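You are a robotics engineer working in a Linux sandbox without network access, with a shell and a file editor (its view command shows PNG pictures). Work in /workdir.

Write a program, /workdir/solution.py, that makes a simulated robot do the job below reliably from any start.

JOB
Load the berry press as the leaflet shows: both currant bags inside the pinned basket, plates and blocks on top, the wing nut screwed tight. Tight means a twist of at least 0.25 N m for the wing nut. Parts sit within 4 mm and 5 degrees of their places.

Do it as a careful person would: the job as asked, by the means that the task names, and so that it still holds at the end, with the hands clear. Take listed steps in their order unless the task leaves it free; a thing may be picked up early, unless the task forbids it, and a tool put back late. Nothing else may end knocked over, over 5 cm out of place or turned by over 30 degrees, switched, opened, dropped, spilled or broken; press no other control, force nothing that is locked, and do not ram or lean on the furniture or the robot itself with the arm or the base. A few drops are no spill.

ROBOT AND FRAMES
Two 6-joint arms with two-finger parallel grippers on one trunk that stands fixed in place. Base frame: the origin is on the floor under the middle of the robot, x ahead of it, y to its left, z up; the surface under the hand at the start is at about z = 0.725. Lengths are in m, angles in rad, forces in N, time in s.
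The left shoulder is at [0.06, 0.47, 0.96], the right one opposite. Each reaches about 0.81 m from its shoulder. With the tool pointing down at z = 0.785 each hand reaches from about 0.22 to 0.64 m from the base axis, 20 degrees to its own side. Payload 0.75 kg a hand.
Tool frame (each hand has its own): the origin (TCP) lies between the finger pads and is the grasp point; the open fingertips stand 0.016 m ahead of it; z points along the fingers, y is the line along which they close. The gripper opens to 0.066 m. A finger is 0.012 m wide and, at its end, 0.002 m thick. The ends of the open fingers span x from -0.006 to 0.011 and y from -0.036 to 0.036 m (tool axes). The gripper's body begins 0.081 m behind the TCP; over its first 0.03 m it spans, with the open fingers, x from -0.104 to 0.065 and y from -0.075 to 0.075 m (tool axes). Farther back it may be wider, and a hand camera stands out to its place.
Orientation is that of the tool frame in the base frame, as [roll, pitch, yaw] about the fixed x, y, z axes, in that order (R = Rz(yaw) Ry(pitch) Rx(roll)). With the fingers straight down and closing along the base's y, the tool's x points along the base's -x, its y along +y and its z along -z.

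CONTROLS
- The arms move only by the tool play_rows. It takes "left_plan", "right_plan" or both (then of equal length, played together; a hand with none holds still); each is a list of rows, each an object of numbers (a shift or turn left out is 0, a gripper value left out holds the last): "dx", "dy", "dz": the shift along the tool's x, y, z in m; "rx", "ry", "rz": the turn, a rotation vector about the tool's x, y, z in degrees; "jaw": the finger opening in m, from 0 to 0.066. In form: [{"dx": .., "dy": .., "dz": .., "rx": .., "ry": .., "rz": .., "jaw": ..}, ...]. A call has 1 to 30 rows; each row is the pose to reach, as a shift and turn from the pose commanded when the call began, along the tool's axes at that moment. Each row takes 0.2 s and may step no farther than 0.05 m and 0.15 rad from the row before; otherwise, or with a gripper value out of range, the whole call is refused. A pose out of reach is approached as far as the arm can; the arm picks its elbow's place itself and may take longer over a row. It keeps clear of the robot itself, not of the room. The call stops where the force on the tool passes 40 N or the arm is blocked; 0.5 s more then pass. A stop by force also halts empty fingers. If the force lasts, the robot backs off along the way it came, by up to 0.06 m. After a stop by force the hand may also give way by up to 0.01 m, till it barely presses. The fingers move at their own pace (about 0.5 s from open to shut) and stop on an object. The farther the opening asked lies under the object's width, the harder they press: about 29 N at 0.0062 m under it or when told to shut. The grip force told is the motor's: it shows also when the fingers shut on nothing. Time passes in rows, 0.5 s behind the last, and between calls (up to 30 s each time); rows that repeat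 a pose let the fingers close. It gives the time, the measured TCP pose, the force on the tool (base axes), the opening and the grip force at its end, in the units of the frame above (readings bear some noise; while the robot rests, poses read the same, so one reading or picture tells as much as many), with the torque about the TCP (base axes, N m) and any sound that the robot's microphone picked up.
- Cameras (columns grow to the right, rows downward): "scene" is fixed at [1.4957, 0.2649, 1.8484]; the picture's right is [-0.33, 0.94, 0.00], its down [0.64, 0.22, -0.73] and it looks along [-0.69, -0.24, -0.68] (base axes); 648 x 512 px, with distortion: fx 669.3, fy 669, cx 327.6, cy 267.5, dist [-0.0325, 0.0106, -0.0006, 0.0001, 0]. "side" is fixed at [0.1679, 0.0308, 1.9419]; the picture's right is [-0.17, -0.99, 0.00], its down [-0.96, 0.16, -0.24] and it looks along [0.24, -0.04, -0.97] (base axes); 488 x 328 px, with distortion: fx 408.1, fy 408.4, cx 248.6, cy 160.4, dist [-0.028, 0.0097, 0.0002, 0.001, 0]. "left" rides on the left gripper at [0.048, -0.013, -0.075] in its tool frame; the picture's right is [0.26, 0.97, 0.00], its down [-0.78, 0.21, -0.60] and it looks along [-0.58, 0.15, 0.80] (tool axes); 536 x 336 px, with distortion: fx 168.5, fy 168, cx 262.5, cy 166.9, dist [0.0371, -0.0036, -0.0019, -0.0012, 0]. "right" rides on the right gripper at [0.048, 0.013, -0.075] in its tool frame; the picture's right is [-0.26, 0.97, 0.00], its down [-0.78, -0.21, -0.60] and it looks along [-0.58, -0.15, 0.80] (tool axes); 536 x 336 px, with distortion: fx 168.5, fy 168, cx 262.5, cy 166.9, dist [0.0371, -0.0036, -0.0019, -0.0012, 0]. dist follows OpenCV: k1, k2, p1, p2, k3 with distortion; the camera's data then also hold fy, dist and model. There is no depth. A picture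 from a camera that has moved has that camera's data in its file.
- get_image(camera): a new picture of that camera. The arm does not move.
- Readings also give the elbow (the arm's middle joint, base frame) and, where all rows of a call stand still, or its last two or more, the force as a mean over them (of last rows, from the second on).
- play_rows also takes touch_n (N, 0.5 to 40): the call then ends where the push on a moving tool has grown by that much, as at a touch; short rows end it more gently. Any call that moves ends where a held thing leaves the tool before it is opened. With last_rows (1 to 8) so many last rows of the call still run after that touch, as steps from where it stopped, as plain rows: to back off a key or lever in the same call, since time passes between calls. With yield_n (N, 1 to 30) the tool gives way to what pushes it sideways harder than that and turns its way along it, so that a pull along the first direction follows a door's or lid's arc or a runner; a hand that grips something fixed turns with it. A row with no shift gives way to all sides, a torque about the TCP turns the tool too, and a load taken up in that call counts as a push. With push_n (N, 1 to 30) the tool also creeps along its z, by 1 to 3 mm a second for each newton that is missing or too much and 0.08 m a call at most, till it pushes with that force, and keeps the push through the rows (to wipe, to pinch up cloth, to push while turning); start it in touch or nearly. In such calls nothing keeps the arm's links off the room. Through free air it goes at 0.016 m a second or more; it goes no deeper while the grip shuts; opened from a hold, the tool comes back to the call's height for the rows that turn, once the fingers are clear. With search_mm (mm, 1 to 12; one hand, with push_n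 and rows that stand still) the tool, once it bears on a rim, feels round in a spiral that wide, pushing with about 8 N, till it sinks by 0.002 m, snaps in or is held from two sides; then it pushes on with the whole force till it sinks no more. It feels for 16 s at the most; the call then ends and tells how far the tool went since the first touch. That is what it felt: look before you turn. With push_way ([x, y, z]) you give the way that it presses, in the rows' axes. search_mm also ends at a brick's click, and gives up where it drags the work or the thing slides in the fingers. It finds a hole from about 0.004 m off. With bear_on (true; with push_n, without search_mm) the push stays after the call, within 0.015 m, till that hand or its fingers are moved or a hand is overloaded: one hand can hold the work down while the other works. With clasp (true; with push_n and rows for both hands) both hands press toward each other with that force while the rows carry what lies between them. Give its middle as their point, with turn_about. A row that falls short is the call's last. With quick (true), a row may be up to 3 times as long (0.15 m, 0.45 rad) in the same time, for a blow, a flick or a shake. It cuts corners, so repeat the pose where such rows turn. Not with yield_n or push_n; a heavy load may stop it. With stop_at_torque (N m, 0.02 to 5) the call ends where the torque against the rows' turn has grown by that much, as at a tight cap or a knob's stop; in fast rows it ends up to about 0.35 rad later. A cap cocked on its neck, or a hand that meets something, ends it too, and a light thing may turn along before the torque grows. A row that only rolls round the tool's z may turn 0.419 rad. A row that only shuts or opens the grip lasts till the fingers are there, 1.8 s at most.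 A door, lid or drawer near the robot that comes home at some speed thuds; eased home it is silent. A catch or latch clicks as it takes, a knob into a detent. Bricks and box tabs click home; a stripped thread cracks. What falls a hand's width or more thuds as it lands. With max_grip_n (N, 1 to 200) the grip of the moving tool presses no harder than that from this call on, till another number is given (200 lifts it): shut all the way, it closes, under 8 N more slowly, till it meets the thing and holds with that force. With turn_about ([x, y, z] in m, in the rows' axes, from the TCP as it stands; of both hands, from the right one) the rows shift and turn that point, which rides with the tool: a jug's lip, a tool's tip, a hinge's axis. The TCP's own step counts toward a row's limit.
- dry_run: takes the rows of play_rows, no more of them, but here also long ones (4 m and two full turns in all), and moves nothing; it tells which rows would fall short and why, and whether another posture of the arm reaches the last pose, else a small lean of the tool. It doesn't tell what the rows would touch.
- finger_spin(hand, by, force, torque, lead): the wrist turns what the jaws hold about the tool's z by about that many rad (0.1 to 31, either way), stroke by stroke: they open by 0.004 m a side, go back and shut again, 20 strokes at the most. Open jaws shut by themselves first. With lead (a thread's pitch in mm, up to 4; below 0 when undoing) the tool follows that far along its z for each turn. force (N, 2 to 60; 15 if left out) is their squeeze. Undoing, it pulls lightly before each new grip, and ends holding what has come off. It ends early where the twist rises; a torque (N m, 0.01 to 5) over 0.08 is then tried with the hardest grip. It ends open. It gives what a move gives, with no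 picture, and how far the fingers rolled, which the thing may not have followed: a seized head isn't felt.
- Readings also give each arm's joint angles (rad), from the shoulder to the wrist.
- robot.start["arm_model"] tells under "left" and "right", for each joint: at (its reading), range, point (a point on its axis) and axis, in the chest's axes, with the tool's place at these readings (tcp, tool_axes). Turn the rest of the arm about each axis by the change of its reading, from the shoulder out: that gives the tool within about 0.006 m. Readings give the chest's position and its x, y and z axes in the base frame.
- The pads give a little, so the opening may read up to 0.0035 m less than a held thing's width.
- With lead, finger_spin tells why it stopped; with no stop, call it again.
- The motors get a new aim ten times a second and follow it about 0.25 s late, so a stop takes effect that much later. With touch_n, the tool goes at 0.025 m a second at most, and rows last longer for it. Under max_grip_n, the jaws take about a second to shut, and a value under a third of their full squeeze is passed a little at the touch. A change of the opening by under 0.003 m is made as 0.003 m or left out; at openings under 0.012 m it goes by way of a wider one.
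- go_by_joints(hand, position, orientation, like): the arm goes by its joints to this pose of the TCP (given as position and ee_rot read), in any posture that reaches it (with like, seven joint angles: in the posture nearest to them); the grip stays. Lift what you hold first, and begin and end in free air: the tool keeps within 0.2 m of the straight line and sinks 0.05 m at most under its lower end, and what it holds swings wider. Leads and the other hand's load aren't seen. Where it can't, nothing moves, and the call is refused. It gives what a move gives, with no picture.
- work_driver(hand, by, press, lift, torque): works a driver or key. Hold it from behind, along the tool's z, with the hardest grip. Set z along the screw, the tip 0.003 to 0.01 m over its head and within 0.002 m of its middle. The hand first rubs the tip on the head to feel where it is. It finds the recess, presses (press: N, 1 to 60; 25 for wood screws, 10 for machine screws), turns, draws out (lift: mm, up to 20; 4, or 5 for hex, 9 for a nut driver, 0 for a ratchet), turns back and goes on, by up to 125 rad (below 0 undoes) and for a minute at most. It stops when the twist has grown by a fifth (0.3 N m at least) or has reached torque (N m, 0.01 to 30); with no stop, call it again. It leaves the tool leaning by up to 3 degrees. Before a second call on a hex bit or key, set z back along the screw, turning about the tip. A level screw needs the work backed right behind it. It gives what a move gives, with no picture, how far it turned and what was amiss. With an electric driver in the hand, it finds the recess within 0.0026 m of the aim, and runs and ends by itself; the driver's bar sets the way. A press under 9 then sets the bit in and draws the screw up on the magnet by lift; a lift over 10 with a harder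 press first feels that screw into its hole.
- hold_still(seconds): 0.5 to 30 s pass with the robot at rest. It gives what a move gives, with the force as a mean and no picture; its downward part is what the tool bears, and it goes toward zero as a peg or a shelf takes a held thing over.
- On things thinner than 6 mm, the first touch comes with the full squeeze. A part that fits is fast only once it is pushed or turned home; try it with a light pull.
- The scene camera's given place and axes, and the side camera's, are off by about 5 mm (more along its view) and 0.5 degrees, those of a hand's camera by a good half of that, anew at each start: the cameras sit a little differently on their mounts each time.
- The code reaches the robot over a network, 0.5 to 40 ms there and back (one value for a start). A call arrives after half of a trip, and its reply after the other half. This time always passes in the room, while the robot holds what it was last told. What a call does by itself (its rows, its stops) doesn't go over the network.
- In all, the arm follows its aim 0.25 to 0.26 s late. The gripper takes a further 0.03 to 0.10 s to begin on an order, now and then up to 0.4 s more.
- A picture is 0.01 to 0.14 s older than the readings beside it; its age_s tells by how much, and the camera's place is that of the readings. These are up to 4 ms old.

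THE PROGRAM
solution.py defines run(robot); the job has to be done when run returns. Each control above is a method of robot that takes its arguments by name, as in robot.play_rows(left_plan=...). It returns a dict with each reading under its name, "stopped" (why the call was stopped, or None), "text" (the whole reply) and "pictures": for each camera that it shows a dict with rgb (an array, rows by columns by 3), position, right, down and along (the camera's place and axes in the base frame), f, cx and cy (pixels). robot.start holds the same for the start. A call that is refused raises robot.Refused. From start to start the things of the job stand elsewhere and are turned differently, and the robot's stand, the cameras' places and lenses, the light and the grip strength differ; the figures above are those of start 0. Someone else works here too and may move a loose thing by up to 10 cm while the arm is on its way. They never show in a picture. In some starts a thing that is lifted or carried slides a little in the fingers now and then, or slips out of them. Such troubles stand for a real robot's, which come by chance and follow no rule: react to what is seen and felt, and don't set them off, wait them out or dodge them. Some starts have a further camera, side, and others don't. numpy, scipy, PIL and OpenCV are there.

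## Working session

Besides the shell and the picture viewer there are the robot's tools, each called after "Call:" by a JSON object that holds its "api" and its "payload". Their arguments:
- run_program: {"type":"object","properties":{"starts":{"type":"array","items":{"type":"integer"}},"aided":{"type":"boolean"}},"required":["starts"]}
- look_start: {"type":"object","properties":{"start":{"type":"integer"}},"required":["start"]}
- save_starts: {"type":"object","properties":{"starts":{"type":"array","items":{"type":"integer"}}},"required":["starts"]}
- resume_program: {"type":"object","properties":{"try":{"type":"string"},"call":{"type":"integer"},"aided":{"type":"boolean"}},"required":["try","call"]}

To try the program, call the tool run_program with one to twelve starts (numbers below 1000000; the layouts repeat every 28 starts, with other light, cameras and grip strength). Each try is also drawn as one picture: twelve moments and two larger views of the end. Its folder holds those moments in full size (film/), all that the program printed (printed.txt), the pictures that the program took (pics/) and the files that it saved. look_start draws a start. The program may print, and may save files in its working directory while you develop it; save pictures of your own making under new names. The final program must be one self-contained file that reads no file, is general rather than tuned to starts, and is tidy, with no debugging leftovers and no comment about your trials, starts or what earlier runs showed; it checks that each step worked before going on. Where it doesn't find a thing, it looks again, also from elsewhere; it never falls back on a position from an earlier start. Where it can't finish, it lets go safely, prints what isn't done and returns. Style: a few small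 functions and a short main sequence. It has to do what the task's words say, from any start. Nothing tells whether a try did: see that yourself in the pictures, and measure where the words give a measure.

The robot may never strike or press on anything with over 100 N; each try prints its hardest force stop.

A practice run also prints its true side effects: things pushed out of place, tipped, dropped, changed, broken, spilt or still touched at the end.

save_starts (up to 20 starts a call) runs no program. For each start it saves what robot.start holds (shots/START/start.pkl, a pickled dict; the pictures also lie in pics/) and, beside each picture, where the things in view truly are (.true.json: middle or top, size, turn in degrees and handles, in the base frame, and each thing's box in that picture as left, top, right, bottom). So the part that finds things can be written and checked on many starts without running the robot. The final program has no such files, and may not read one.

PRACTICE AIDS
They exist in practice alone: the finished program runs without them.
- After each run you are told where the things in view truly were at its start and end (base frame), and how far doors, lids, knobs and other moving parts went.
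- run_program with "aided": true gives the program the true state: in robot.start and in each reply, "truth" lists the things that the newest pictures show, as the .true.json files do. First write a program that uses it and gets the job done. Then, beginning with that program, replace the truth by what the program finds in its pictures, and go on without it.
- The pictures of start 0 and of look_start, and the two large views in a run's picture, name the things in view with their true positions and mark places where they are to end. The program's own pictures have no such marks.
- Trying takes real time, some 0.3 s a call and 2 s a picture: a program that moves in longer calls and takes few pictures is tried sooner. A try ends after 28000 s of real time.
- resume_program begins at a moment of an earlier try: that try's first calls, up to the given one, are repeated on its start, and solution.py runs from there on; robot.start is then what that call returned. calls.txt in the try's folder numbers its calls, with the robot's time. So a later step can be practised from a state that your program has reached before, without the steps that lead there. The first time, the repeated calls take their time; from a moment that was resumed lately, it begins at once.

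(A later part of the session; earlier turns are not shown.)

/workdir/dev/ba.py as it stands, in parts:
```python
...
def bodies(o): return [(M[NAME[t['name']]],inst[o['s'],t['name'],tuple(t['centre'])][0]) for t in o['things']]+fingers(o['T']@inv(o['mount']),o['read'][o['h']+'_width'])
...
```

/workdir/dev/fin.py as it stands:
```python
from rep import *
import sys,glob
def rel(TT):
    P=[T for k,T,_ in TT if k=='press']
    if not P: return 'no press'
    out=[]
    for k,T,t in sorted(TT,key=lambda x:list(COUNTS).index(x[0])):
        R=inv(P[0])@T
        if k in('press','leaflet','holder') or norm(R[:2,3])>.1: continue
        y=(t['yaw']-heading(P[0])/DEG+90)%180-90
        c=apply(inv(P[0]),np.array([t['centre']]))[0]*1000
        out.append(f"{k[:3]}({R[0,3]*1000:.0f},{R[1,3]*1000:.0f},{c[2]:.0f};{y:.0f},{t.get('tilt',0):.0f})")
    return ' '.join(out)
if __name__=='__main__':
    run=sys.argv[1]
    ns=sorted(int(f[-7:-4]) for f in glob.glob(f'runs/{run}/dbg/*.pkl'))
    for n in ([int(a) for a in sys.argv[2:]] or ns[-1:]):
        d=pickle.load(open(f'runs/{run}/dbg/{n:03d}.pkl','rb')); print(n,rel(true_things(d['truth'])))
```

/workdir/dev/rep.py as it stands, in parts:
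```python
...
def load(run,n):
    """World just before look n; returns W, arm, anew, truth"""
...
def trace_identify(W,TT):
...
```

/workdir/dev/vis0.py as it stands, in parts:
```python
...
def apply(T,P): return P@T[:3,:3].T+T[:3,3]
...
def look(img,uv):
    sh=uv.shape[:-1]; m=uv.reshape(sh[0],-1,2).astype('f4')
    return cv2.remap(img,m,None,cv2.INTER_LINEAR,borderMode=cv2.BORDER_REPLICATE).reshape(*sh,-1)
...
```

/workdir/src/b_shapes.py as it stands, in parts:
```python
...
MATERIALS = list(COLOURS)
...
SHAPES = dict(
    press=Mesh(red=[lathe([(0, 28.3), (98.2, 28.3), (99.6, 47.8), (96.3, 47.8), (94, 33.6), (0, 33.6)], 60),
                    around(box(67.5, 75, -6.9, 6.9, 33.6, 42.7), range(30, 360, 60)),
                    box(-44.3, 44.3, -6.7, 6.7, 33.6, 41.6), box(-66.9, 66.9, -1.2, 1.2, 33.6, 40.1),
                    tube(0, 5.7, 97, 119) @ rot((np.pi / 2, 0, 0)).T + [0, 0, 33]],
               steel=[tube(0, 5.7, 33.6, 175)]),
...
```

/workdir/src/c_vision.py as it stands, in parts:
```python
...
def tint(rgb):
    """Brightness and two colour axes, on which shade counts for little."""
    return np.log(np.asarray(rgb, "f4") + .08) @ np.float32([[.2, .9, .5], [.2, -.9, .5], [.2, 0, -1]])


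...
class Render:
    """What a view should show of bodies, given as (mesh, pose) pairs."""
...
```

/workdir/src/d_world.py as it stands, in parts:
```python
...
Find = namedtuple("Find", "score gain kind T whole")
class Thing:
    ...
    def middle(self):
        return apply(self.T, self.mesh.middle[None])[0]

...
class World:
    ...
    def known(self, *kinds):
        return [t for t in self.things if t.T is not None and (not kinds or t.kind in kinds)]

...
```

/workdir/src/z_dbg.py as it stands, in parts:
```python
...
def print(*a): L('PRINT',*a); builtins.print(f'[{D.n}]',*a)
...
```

View /workdir/v/b.png

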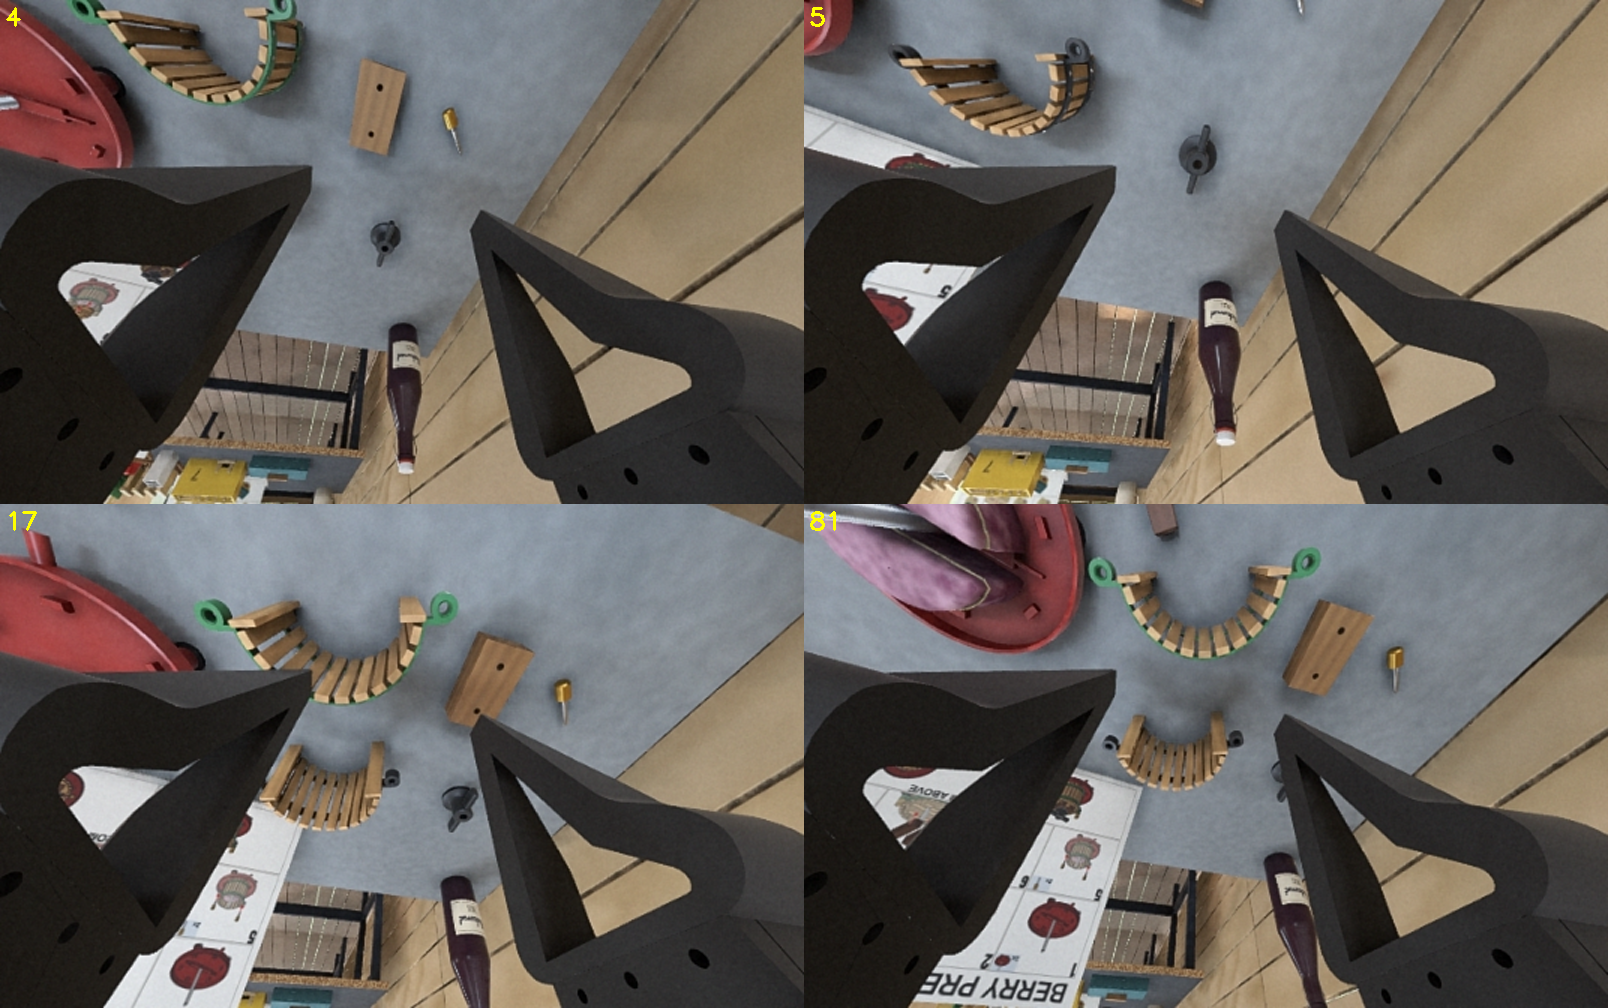

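View /workdir/runs/030_start201/film.png

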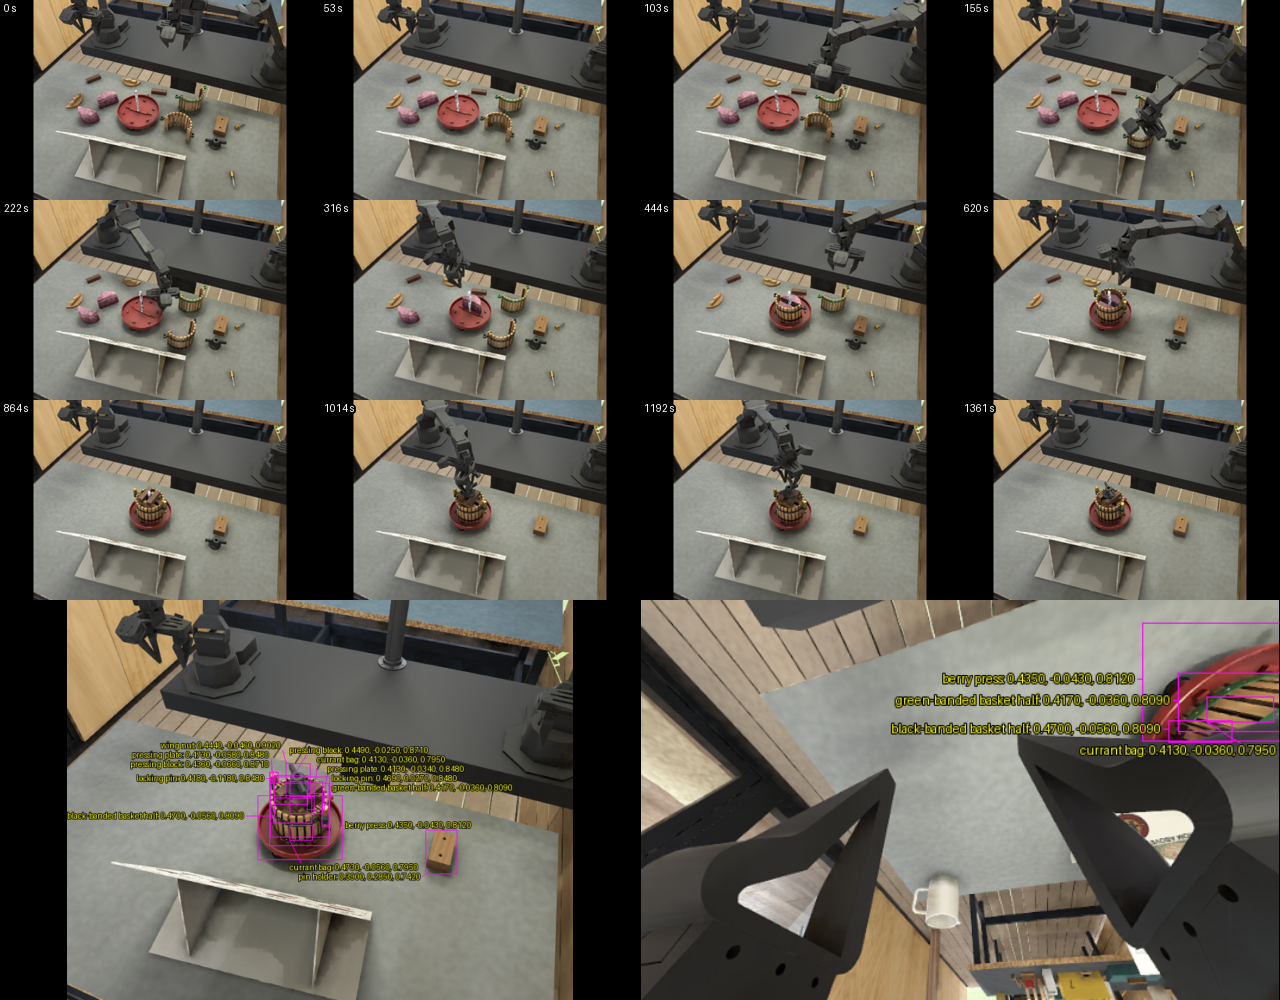

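```bash
cd /workdir && cat > /tmp/t.py <<'E'
from rep import *
for n in range(1,8):
    W,arm,anew,TT=load('030_start205',n); print('look',n,[t.kind for t in W.known()]); trace_identify(W,TT); v=W.look(arm,anew); print('  grey',v.grey)
E
./py /tmp/t.py 2>&1 | grep -v -E "id (pin|bag|plate|block|nut|holder|leaflet|press)"; ./py dev/fin.py 030_start201 150 160 170 180 182 184 185 186 187 188 189 190 2>&1 | tail -12; tail -30 runs/030_start201/log.txt | cut -c1-200; ls runs/030_start201/film; tail -5 runs/030_start201/calls.txt | cut -c1-300
```

```text
look 1 []
   id black [0.41 0.26] 0.09 1249 True near green 74
   id black [0.56 0.18] 0.11 56 True near black 49
   id green [0.43 0.26] 0.09 1037 True near green 69
  grey [132. 139. 148.]
look 2 ['press', 'holder']
   id black [0.23 0.27] 0.08 1700 True near green 216
   id black [0.6 0.2] 0.41 840 True near black 12
   id green [0.23 0.26] 0.07 1438 True near green 214
   id green [0.6 0.2] 0.45 856 True near black 9
  grey [133. 141. 150.]
look 3 ['press', 'green', 'holder', 'plate', 'block']
  grey [145. 155. 166.]
look 4 ['press', 'green', 'holder', 'plate', 'block', 'pin', 'pin']
   id black [0.43 0.19] 0.41 1333 True near green 2
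  grey [119. 126. 134.]
look 5 ['press', 'black', 'green', 'holder', 'plate', 'block', 'nut', 'pin', 'pin']
   id green [0.6 0.2] 0.34 1128 True near black 3
   id green [0.6 0.2] 0.33 1132 True near black 3
  grey [139. 148. 157.]
look 6 ['press', 'black', 'green', 'holder', 'plate', 'block', 'nut', 'pin', 'pin']
  grey [133. 141. 150.]
look 7 ['press', 'black', 'green', 'holder', 'plate', 'block', 'nut', 'pin', 'pin']
  grey [124. 132. 140.]
150 bla(-1,2,85;0,0) gre(-1,-2,85;0,0) bag(-2,1,71;0,0) bag(0,-0,71;0,0) pla(0,-1,132;0,1) pla(-1,1,124;0,0) pin(75,0,124;-4,0) pin(-78,0,124;62,0)
160 bla(-1,2,85;0,0) gre(-1,-2,85;0,0) bag(-2,1,71;0,0) bag(0,-0,71;0,0) pla(-1,-1,124;0,0) pla(-1,1,124;0,0) blo(22,-1,167;-1,1) pin(75,0,124;-4,0) pin(-78,0,124;62,0)
170 bla(-1,2,85;0,0) gre(-1,-2,85;0,0) bag(-2,1,71;0,0) bag(0,-0,71;0,0) pla(-2,-0,124;0,0) pla(-0,1,124;0,0) blo(20,1,147;-1,0) blo(-28,-2,174;-2,5) pin(75,0,124;-4,0) pin(-78,0,124;62,0)
180 bla(-1,2,85;0,0) gre(-1,-2,85;0,0) bag(-2,1,71;0,0) bag(0,-0,71;0,0) pla(-2,-0,124;0,0) pla(-1,2,124;0,0) blo(20,1,147;-1,0) blo(-22,2,147;-1,0) pin(75,0,124;-4,0) pin(-78,0,124;62,0)
182 bla(-1,2,85;0,0) gre(-1,-2,85;0,0) bag(-2,1,71;0,0) bag(0,-0,71;0,0) pla(-2,-0,124;0,0) pla(-1,2,124;0,0) blo(20,1,147;-1,0) blo(-22,2,147;-1,0) pin(75,0,124;-4,0) pin(-78,0,124;62,0)
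184 bla(-1,2,85;0,0) gre(-1,-2,85;0,0) bag(-2,1,71;0,0) bag(0,-0,71;0,0) pla(-2,-0,124;0,0) pla(-1,2,124;0,0) blo(20,1,147;-1,0) blo(-22,2,147;-1,0) pin(75,0,124;-4,0) pin(-78,0,124;62,0)
185 bla(-1,2,85;0,0) gre(-1,-2,85;0,0) bag(-2,1,71;0,0) bag(0,-0,71;0,0) pla(-2,-0,124;0,0) pla(-1,2,124;0,0) blo(20,1,147;-1,0) blo(-22,2,147;-1,0) nut(-3,-2,212;20,1) pin(75,0,124;-4,0) pin(-78,0,124;62,0)
186 bla(-1,2,85;0,0) gre(-1,-2,85;0,0) bag(-2,1,71;0,0) bag(0,-0,71;0,0) pla(-2,-0,124;0,0) pla(-1,2,124;0,0) blo(20,1,147;-1,0) blo(-22,2,147;-1,0) nut(-2,0,213;20,1) pin(75,0,124;-4,0) pin(-78,0,124;62,0)
187 bla(-1,2,85;0,0) gre(-1,-2,85;0,0) bag(-2,1,71;0,0) bag(0,-0,71;0,0) pla(-2,-0,124;0,0) pla(-1,2,124;0,0) blo(20,1,147;-1,0) blo(-22,2,147;-1,0) nut(-2,0,199;20,1) pin(75,0,124;-4,0) pin(-78,0,124;62,0)
188 bla(-1,2,85;0,0) gre(-1,-2,85;0,0) bag(-2,1,71;0,0) bag(0,-0,71;0,0) pla(-2,-0,124;0,0) pla(-1,2,124;0,0) blo(20,1,147;-1,0) blo(-22,2,147;-1,0) nut(-2,0,196;20,0) pin(75,0,124;-4,0) pin(-78,0,124;62,0)
189 bla(-1,2,85;0,0) gre(-1,-2,85;0,0) bag(-2,1,71;0,0) bag(0,-0,71;0,0) pla(-2,-0,124;0,0) pla(-1,2,124;0,0) blo(20,1,147;-1,0) blo(-22,2,147;-1,0) nut(1,2,202;20,1) pin(75,0,124;-4,0) pin(-78,0,124;62,0)
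190 bla(-1,2,85;0,0) gre(-1,-2,85;0,0) bag(-2,1,71;0,0) bag(0,-0,71;0,0) pla(-2,-0,124;0,0) pla(-1,2,124;0,0) blo(20,1,147;-1,0) blo(-22,2,147;-1,0) nut(-1,1,189;20,0) pin(75,0,124;-4,0) pin(-78,0,124;62,0)
   yaw -91 j6 2.39 tq 0.03 z 31.7
   yaw -93 j6 2.42 tq 0.07 z 31.1
   nut (442.8 -47.1 160.3 -0.0 -0.0 -35.3) [([0.444, -0.045, 0.903], -36.0)]
217 c616 941s r [444 -51 226] w49.9 pre:0.34 bla:0.38 gre:0.39 pla:0.37 pla:0.51 blo:0.48 blo:0.36 nut:0.44 pin:0.53
>> screw c616 
218 c619 946s r [437 -47 224] w49.9 pre:0.31 bla:0.43 gre:0.35 pla:0.20 pla:0.36 blo:0.23 blo:0.37 nut:0.43 pin:0.46
STOP play_rows stopped in row 7 (right hand): the torque grew by the amount asked; the commanded pose is now the measured one
   yaw -17 j6 1.10 tq 0.01 z 29.6
   yaw -17 j6 1.10 tq -0.03 z 30.9
   yaw -18 j6 1.12 tq 0.28 z 31.3
   yaw -19 j6 1.13 tq 0.22 z 32.1
   yaw -21 j6 1.15 tq 0.35 z 32.8
   yaw -22 j6 1.19 tq 0.5 z 33.4
   yaw -24 j6 1.22 tq 1.03 z 34.0
   nut (442.7 -47.0 159.3 -0.0 0.0 -35.1) [([0.444, -0.045, 0.903], 144.0)]
219 c631 968s r [445 -46 222] w49.9 pre:0.36 bla:0.16 gre:0.26 bag:0.00 pla:0.13 pla:0.33 blo:0.15 blo:0.08 nut:0.45 pin:0.00 pin:0.00
220 c633 975s r [450 -80 247] w66.0 pre:0.27 bla:0.18 gre:0.16 pla:0.16 pla:0.23 blo:0.15 blo:0.10 nut:0.52 pin:0.01
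221 c636 986s r [433 -58 250] w66.0 pre:0.32 bla:0.25 gre:0.27 bag:0.19 pla:0.17 pla:0.16 blo:0.13 blo:0.17 nut:0.43 pin:0.04 pin:0.02
   seat bag 1 0.74 est(0.3 -1.8 32.7 -1.4 -0.2 -179.9) true(0.9 -1.1 34.5 0.0 0.0 180.0) tilt 0
   seat bag 0 0.51 est(0.6 0.0 34.3 0.3 -0.1 -0.6) true(-0.2 0.4 34.5 0.0 0.0 -0.0) tilt 0
   seat black 0 0.24 est(-0.7 0.8 33.6 0.1 -0.2 -0.9) true(-0.7 0.5 34.5 0.0 0.0 -0.0) tilt 0
   seat green 1 0.59 est(-0.4 0.6 33.7 -0.3 -0.9 178.3) true(-0.9 -1.8 34.5 -0.0 -0.0 -179.0) tilt 0
   seat pin 1 0.23 est(-77.9 1.8 91.8 1.5 0.2 80.4) true(-77.4 -1.5 92.5 0.0 0.0 63.0) tilt 0
   seat pin 0 0.46 est(77.0 -1.2 92.1 -1.1 -0.8 159.3) true(76.3 0.2 92.5 0.0 0.0 176.0) tilt 0
   seat plate 0 0.34 est(-0.6 1.1 105.2 -0.4 -0.1 -1.3) true(-0.4 0.0 106.5 0.0 0.0 -1.0) tilt 0
   seat plate 1 0.48 est(-1.3 -0.0 106.1 -1.1 -1.2 179.9) true(-0.4 -2.3 106.5 0.0 0.0 179.0) tilt 0
   seat block 0 0.62 est(21.8 -1.1 132.4 1.6 1.1 178.4) true(20.3 -1.0 134.5 0.0 0.0 177.0) tilt 0
   seat block 1 0.43 est(-22.5 0.9 133.8 -0.2 0.1 -1.4) true(-21.7 -2.5 134.5 0.0 0.0 -1.0) tilt 0
>> recover c636 
END 997s
00_0s.png
01_53s.png
02_103s.png
03_155s.png
04_222s.png
05_316s.png
06_444s.png
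07_620s.png
08_864s.png
09_1014s.png
10_1192s.png
11_1361s.png
635 1351.2 s play_rows
636 1351.2 s get_image
637 1357.2 s play_rows
638 1359.3 s play_rows
639 1361.3 s play_rows
```

```bash
cd /workdir && cat > /tmp/t.py <<'E'
import pickle
for n in (217,218,219,220,221):
    d=pickle.load(open(f'/workdir/runs/030_start201/dbg/{n:03d}.pkl','rb'))
    T=d['truth']; T=T.get('things') if isinstance(T,dict) else T
    print(n,[(t['name'][:9],t['centre'],t['yaw'],t.get('tilt')) for t in T if t['name'][:5] in('berry','curra','wing ')])
print(T[0])
E
python /tmp/t.py; python - <<'E'
import cv2,numpy as np
a=cv2.imread('/workdir/runs/030_start201/film/00_0s.png');b=cv2.imread('/workdir/runs/030_start201/film/11_1361s.png');print(a.shape)
cv2.imwrite('/workdir/v/a.png',cv2.resize(np.hstack([a,b]),None,fx=1.3,fy=1.3))
E
grep -l "does not stay" -r runs/*/printed.txt | head; ls runs/030_start201/pics | tail -3
```

```text
217 [('berry pre', [0.434, -0.044, 0.812], -99.0, 0), ('currant b', [0.476, -0.049, 0.795], -99.0, 0), ('currant b', [0.412, -0.041, 0.795], 81.0, 0), ('wing nut', [0.444, -0.045, 0.903], 144.0, 0)]
218 [('berry pre', [0.434, -0.044, 0.812], -99.0, 0), ('currant b', [0.476, -0.049, 0.795], -99.0, 0), ('currant b', [0.412, -0.041, 0.795], 81.0, 0), ('wing nut', [0.444, -0.045, 0.903], 144.0, 0)]
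219 [('berry pre', [0.435, -0.043, 0.812], -110.0, 0), ('currant b', [0.474, -0.057, 0.795], -110.0, 0), ('currant b', [0.413, -0.036, 0.795], 70.0, 0), ('wing nut', [0.444, -0.046, 0.902], 39.0, 0)]
220 [('berry pre', [0.435, -0.043, 0.812], -110.0, 0), ('currant b', [0.474, -0.057, 0.795], -110.0, 0), ('currant b', [0.413, -0.036, 0.795], 70.0, 0), ('wing nut', [0.444, -0.046, 0.902], 41.0, 0)]
221 [('berry pre', [0.435, -0.043, 0.812], -110.0, 0), ('currant b', [0.474, -0.057, 0.795], -110.0, 0), ('currant b', [0.413, -0.036, 0.795], 70.0, 0), ('wing nut', [0.444, -0.046, 0.902], 43.0, 0)]
{'name': 'berry press', 'centre': [0.435, -0.043, 0.812], 'size': [0.2, 0.219, 0.175], 'yaw': -110.0, 'tilt': 0, 'foot_top_z': [0.725, 0.9]}
(400, 640, 3)
689_right.png
692_right.json
692_right.png
```

View /workdir/v/a.png

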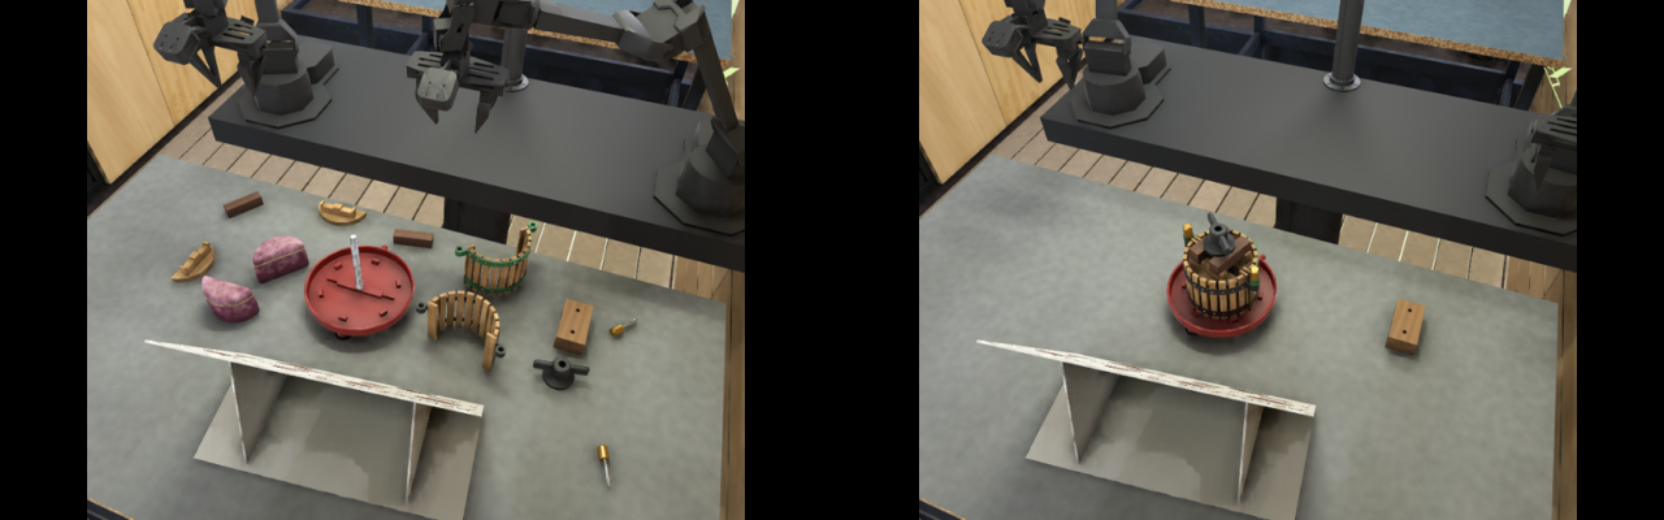

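```bash
cd /workdir && cat > dev/endnut.py <<'E'
import pickle,glob,sys,re
for run in sorted(glob.glob('/workdir/runs/'+sys.argv[1])):
    ns=sorted(int(f[-7:-4]) for f in glob.glob(run+'/dbg/*.pkl')); out=[]
    for n in ns[-5:]:
        T=pickle.load(open(f'{run}/dbg/{n:03d}.pkl','rb'))['truth']; T=T.get('things') if isinstance(T,dict) else T
        g=lambda s:([t['yaw'] for t in T if t['name'].startswith(s)] or [None])[0]
        out.append((g('berry'),g('wing')))
    log=open(run+'/log.txt').read(); tail=log[log.rfind('>> screw'):]
    print(run[-8:],out,re.findall(r'yaw (\S+) j6 \S+ tq (\S+)',tail))
E
python dev/endnut.py '030_*'
```

```text
start201 [(-99.0, 144.0), (-99.0, 144.0), (-110.0, 39.0), (-110.0, 41.0), (-110.0, 43.0)] [('-17', '0.01'), ('-17', '-0.03'), ('-18', '0.28'), ('-19', '0.22'), ('-21', '0.35'), ('-22', '0.5'), ('-24', '1.03')]
start204 [(-118.0, 138.0), (-118.0, 138.0), (-131.0, 126.0), (-131.0, 127.0), (-131.0, 128.0)] [('69', '0.05'), ('69', '0.03'), ('68', '0.27'), ('67', '0.48'), ('66', '0.85')]
start205 [(-104.0, -1.0), (-104.0, -1.0), (-104.0, -1.0), (-104.0, -1.0), (-104.0, -1.0)] []
start206 [(-162.0, 36.0), (-162.0, 36.0), (-162.0, -120.0), (-162.0, -120.0), (-162.0, -120.0)] [('-175', '-0.02'), ('-175', '-0.01'), ('-176', '0.21'), ('-177', '0.49'), ('-178', '0.59')]
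start207 [(165.0, -133.0), (165.0, -133.0), (163.0, -135.0), (163.0, -135.0), (163.0, -135.0)] [('-14', '0.07'), ('-14', '-0.01'), ('-15', '0.5'), ('-15', '0.82')]
start208 [(-98.0, 81.0), (-98.0, 81.0), (-108.0, 45.0), (-108.0, 45.0), (-108.0, 45.0)] [('-16', '0.0'), ('-16', '0.04'), ('-17', '0.0'), ('-19', '0.32'), ('-18', '0.94')]
start209 [(-87.0, 96.0), (-87.0, 96.0), (-92.0, 7.0), (-92.0, 7.0), (-92.0, 7.0)] [('-51', '0.09'), ('-50', '0.19'), ('-52', '0.42'), ('-53', '0.47'), ('-53', '0.87')]
start210 [(-75.0, 84.0), (-75.0, 84.0), (-90.0, 39.0), (-90.0, 40.0), (-90.0, 40.0)] [('-18', '0.04'), ('-17', '0.05'), ('-18', '0.27'), ('-19', '0.31'), ('-21', '0.66')]
start211 [(-7.0, -85.0), (-7.0, -85.0), (-13.0, -91.0), (-13.0, -91.0), (-13.0, -91.0)] [('32', '0.03'), ('31', '-0.03'), ('30', '0.09'), ('29', '0.44'), ('29', '0.84')]
start212 [(-94.0, 36.0), (-94.0, 39.0), (-123.0, 6.0), (-123.0, 7.0), (-123.0, 8.0)] [('-52', '0.02'), ('-51', '0.03'), ('-52', '0.35'), ('-54', '0.33'), ('-55', '1.72')]
start213 [(-101.0, 81.0), (-101.0, 81.0), (-116.0, 65.0), (-116.0, 65.0), (-116.0, 65.0)] [('10', '0.01'), ('10', '0.08'), ('8', '0.12'), ('7', '0.31'), ('6', '0.67')]
start214 [(-101.0, 150.0), (-101.0, 150.0), (-107.0, 96.0), (-107.0, 96.0), (-107.0, 96.0)] [('41', '0.03'), ('41', '0.02'), ('40', '0.01'), ('39', '0.37'), ('38', '0.8')]
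```

```bash
cd /workdir && cat > dev/endnut.py <<'E'
import pickle,glob,sys,re
for run in sorted(glob.glob('/workdir/runs/'+sys.argv[1])):
    log=open(run+'/log.txt').read(); parts=log.split('>> screw')[1:]
    print(run[-8:])
    for part in parts[-int(sys.argv[2]):]:
        out=[]
        for n in re.findall(r'^ *(\d+) c\d+',part,re.M):
            T=pickle.load(open(f'{run}/dbg/{int(n):03d}.pkl','rb'))['truth']; T=T.get('things') if isinstance(T,dict) else T
            g=lambda s:([t for t in T if t['name'].startswith(s)] or [dict(yaw=999,centre=[0,0,0])])[0]
            out.append(f"P{g('berry')['yaw']:.0f} N{(g('wing')['yaw']-g('berry')['yaw'])%360:.0f} z{g('wing')['centre'][2]*1000:.0f}")
        print('  ',' | '.join(out),'STOP' if 'STOP' in part else '    ',' '.join(f'{a}:{b}' for a,b in re.findall(r'yaw (\S+) j6 \S+ tq (\S+)',part)))
E
python dev/endnut.py '030_*' 3
```

```text
start201
   P-99 N239 z904 | P-99 N63 z903      -86:0.08 -89:0.06 -91:0.08 -93:0.03
   P-99 N63 z903 | P-99 N243 z903      -85:0.04 -89:0.03 -91:0.03 -93:0.07
   P-99 N243 z903 | P-110 N149 z902 | P-110 N151 z902 | P-110 N153 z902 STOP -17:0.01 -17:-0.03 -18:0.28 -19:0.22 -21:0.35 -22:0.5 -24:1.03
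start204
   P-96 N336 z902 | P-106 N256 z902      -77:0.2 -83:0.05 -85:0.03 -87:0.02
   P-106 N256 z902 | P-118 N256 z902 STOP 86:0.03 86:-0.03 84:0.02 82:0.0
   P-118 N256 z902 | P-131 N257 z902 | P-131 N258 z902 | P-131 N259 z902 STOP 69:0.05 69:0.03 68:0.27 67:0.48 66:0.85
start205
start206
   P-162 N197 z905 | P-162 N17 z904      172:0.05 169:0.06 167:0.04 165:0.04
   P-162 N17 z904 | P-162 N198 z903      173:0.08 169:0.03 167:0.06 164:0.06
   P-162 N198 z903 | P-162 N42 z902 | P-162 N42 z902 | P-162 N42 z902 STOP -175:-0.02 -175:-0.01 -176:0.21 -177:0.49 -178:0.59
start207
   P178 N148 z903 | P175 N63 z902 STOP 2:0.02 2:0.0 -0:0.07 -2:0.03
   P175 N63 z902 | P165 N62 z902 STOP -5:0.01 -5:0.02 -8:-0.03 -9:0.05
   P165 N62 z902 | P163 N62 z902 | P163 N62 z902 | P163 N62 z902 STOP -14:0.07 -14:-0.01 -15:0.5 -15:0.82
start208
   P-98 N68 z904 | P-98 N246 z903      -80:0.04 -84:0.08 -86:0.08 -88:0.04
   P-98 N246 z903 | P-98 N179 z902 STOP 27:0.01 27:-0.04 25:0.11 24:0.3 22:0.14
   P-98 N179 z902 | P-108 N153 z902 | P-108 N153 z902 | P-108 N153 z902 STOP -16:0.0 -16:0.04 -17:0.0 -19:0.32 -18:0.94
start209
   P-87 N304 z903 | P-87 N198 z902 STOP -125:0.05 -125:-0.01 -127:0.02 -128:0.18
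   P-87 N198 z902 | P-87 N183 z902 STOP -128:0.05 -128:-0.06 -130:0.02 -131:0.2 -133:0.36 -135:0.36 -137:0.35 -138:0.4 -141:0.19
   P-87 N183 z902 | P-92 N99 z902 | P-92 N99 z902 | P-92 N99 z902 STOP -51:0.09 -50:0.19 -52:0.42 -53:0.47 -53:0.87
start210
   P-75 N112 z904 | P-75 N289 z903      171:0.08 170:0.05 169:0.0 166:0.07
   P-75 N289 z903 | P-75 N159 z902 STOP -152:0.03 -152:-0.03 -154:0.04 -155:0.15
   P-75 N159 z902 | P-90 N129 z902 | P-90 N130 z902 | P-90 N130 z902 STOP -18:0.04 -17:0.05 -18:0.27 -19:0.31 -21:0.66
start211
   P-5 N145 z903 | P-5 N328 z902      -92:0.04 -93:0.07 -94:0.03 -96:0.11
   P-5 N328 z902 | P-7 N282 z902 STOP 38:0.09 38:-0.03 36:0.04 34:0.02
   P-7 N282 z902 | P-13 N282 z902 | P-13 N282 z902 | P-13 N282 z902 STOP 32:0.03 31:-0.03 30:0.09 29:0.44 29:0.84
start212
   P-86 N162 z902 | P-86 N156 z902 STOP 15:0.02 15:0.02 14:0.27 11:0.08
   P-86 N156 z902 | P-94 N130 z902 STOP -25:0.24 -24:0.07 -25:0.12 -26:0.13
   P-94 N133 z902 | P-123 N129 z902 | P-123 N130 z902 | P-123 N131 z902 STOP -52:0.02 -51:0.03 -52:0.35 -54:0.33 -55:1.72
start213
   P-90 N57 z903 | P-90 N241 z902      -79:0.12 -83:0.06 -85:0.04 -87:0.06
   P-90 N241 z902 | P-101 N182 z902 STOP 27:-0.06 28:0.08 26:0.13 24:0.17
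   P-101 N182 z902 | P-116 N181 z902 | P-116 N181 z902 | P-116 N181 z902 STOP 10:0.01 10:0.08 8:0.12 7:0.31 6:0.67
start214
   P-101 N250 z904 | P-101 N70 z903      -79:0.07 -83:0.04 -85:0.05 -87:0.04
   P-101 N70 z903 | P-101 N251 z902      -78:0.11 -83:0.03 -85:0.11 -87:0.07
   P-101 N251 z902 | P-107 N203 z902 | P-107 N203 z902 | P-107 N203 z902 STOP 41:0.03 41:0.02 40:0.01 39:0.37 38:0.8
```

```bash
cd /workdir && cat > dev/t_green.py <<'E'
from rep import *
import sys
def greenness(view,T,others):
    r=Render(view,[(SHAPES['green'],T)]+others)
    mask=(r.material[r.face]==MATERIALS.index('green'))&(r.body[r.face]==0)&r.free
    g=view.tint[...,1][mask]
    return [(g<-th).sum()/(len(g)+5) for th in (.1,.15,.2)],len(g)
rows=[]
for run in sys.argv[1:]:
    for n in range(1,23):
        W,arm,anew,TT=load(run,n)
        if arm.load: break
        for t in W.things:
            if t.kind in('black','green') and t.T is not None and n<9: t.T=None
        ident=W.identify
        def identify(arm,view,kind,guesses):
            if kind not in('black','green'): return Find(0,0,kind,None,False)
            f=ident(arm,view,kind,guesses)
            if f.T is not None and f.score>.24:
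                m=apply(f.T,SHAPES[f.kind].middle[None])[0]; d=min([(norm((apply(P,SHAPES[k].middle[None])[0]-m)[:2]),k) for k,P,_ in TT] or [(0,'')])
                s,c=greenness(view,f.T,W.bodies(arm,W.known()))
                print(run[-3:],n,'as',kind,'true',d[1],round(d[0]*1000),'score',round(f.score,2),f.whole,np.round(s,2),c,flush=True)
            return f
        W.identify=identify
        if n<9 or anew: W.look(arm,anew)
E
(./py dev/t_green.py 030_start20{1,4,5,6,7,8} > /tmp/g1.txt 2>&1 &  ./py dev/t_green.py 030_start209 030_start21{0,1,2,3,4} > /tmp/g2.txt 2>&1; wait); cat /tmp/g1.txt /tmp/g2.txt | awk '{print $6,$4,$0}' | sort | awk '{k=$1" "$2; n[k]++; if(n[k]%3==0 || 1) print}' | awk '{print $1,$2,$3,$4,$9,$11,$12,$13,$14,$15,$16,$17}' | column -c 200 | head -120
```

```text
bash: column: command not found
```

```bash
cd /workdir && cat /tmp/g1.txt /tmp/g2.txt | tr -d '[]' > /tmp/g.txt; python - <<'E'
import numpy as np,collections
G=collections.defaultdict(list)
for l in open('/tmp/g.txt'):
    p=l.split()
    if len(p)<14: print(l); continue
    G[p[5],p[3]].append((float(p[8]),int(p[6]),p[9],*map(float,p[10:13]),int(p[13]),p[0],p[1]))
for k,v in G.items():
    v=[x for x in v if x[0]>.33]; a=np.array([x[3:6] for x in v])
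    if not len(v): continue
    print('true/as',k,len(v),'min',a.min(0),'max',a.max(0))
    for x in sorted(v,key=lambda x:x[4])[:4] if k[0]=='green' else sorted(v,key=lambda x:-x[4])[:3]: print('    ',x)
E
```

```text
true/as ('green', 'black') 18 min [0.09 0.03 0.02] max [0.73 0.58 0.48]
     (0.41, 10, 'False', 0.09, 0.03, 0.02, 243, '214', '8')
     (0.41, 0, 'True', 0.46, 0.37, 0.27, 614, '208', '4')
     (0.41, 5, 'True', 0.51, 0.39, 0.23, 723, '204', '4')
     (0.47, 1, 'True', 0.46, 0.39, 0.3, 669, '206', '7')
true/as ('black', 'black') 42 min [0. 0. 0.] max [0. 0. 0.]
     (0.49, 6, 'True', 0.0, 0.0, 0.0, 490, '201', '2')
     (0.56, 4, 'True', 0.0, 0.0, 0.0, 1289, '201', '4')
     (0.5, 2, 'True', 0.0, 0.0, 0.0, 888, '201', '8')
true/as ('green', 'green') 28 min [0.03 0.   0.  ] max [0.86 0.75 0.61]
     (0.39, 19, 'False', 0.03, 0.0, 0.0, 269, '214', '8')
     (0.53, 1, 'True', 0.45, 0.38, 0.3, 674, '206', '7')
     (0.5, 2, 'True', 0.48, 0.38, 0.27, 603, '208', '4')
     (0.39, 4, 'True', 0.53, 0.4, 0.3, 995, '207', '3')
true/as ('black', 'green') 28 min [0. 0. 0.] max [0. 0. 0.]
     (0.36, 15, 'False', 0.0, 0.0, 0.0, 188, '204', '1')
     (0.42, 10, 'True', 0.0, 0.0, 0.0, 165, '204', '2')
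     (0.4, 39, 'False', 0.0, 0.0, 0.0, 402, '204', '5')
```

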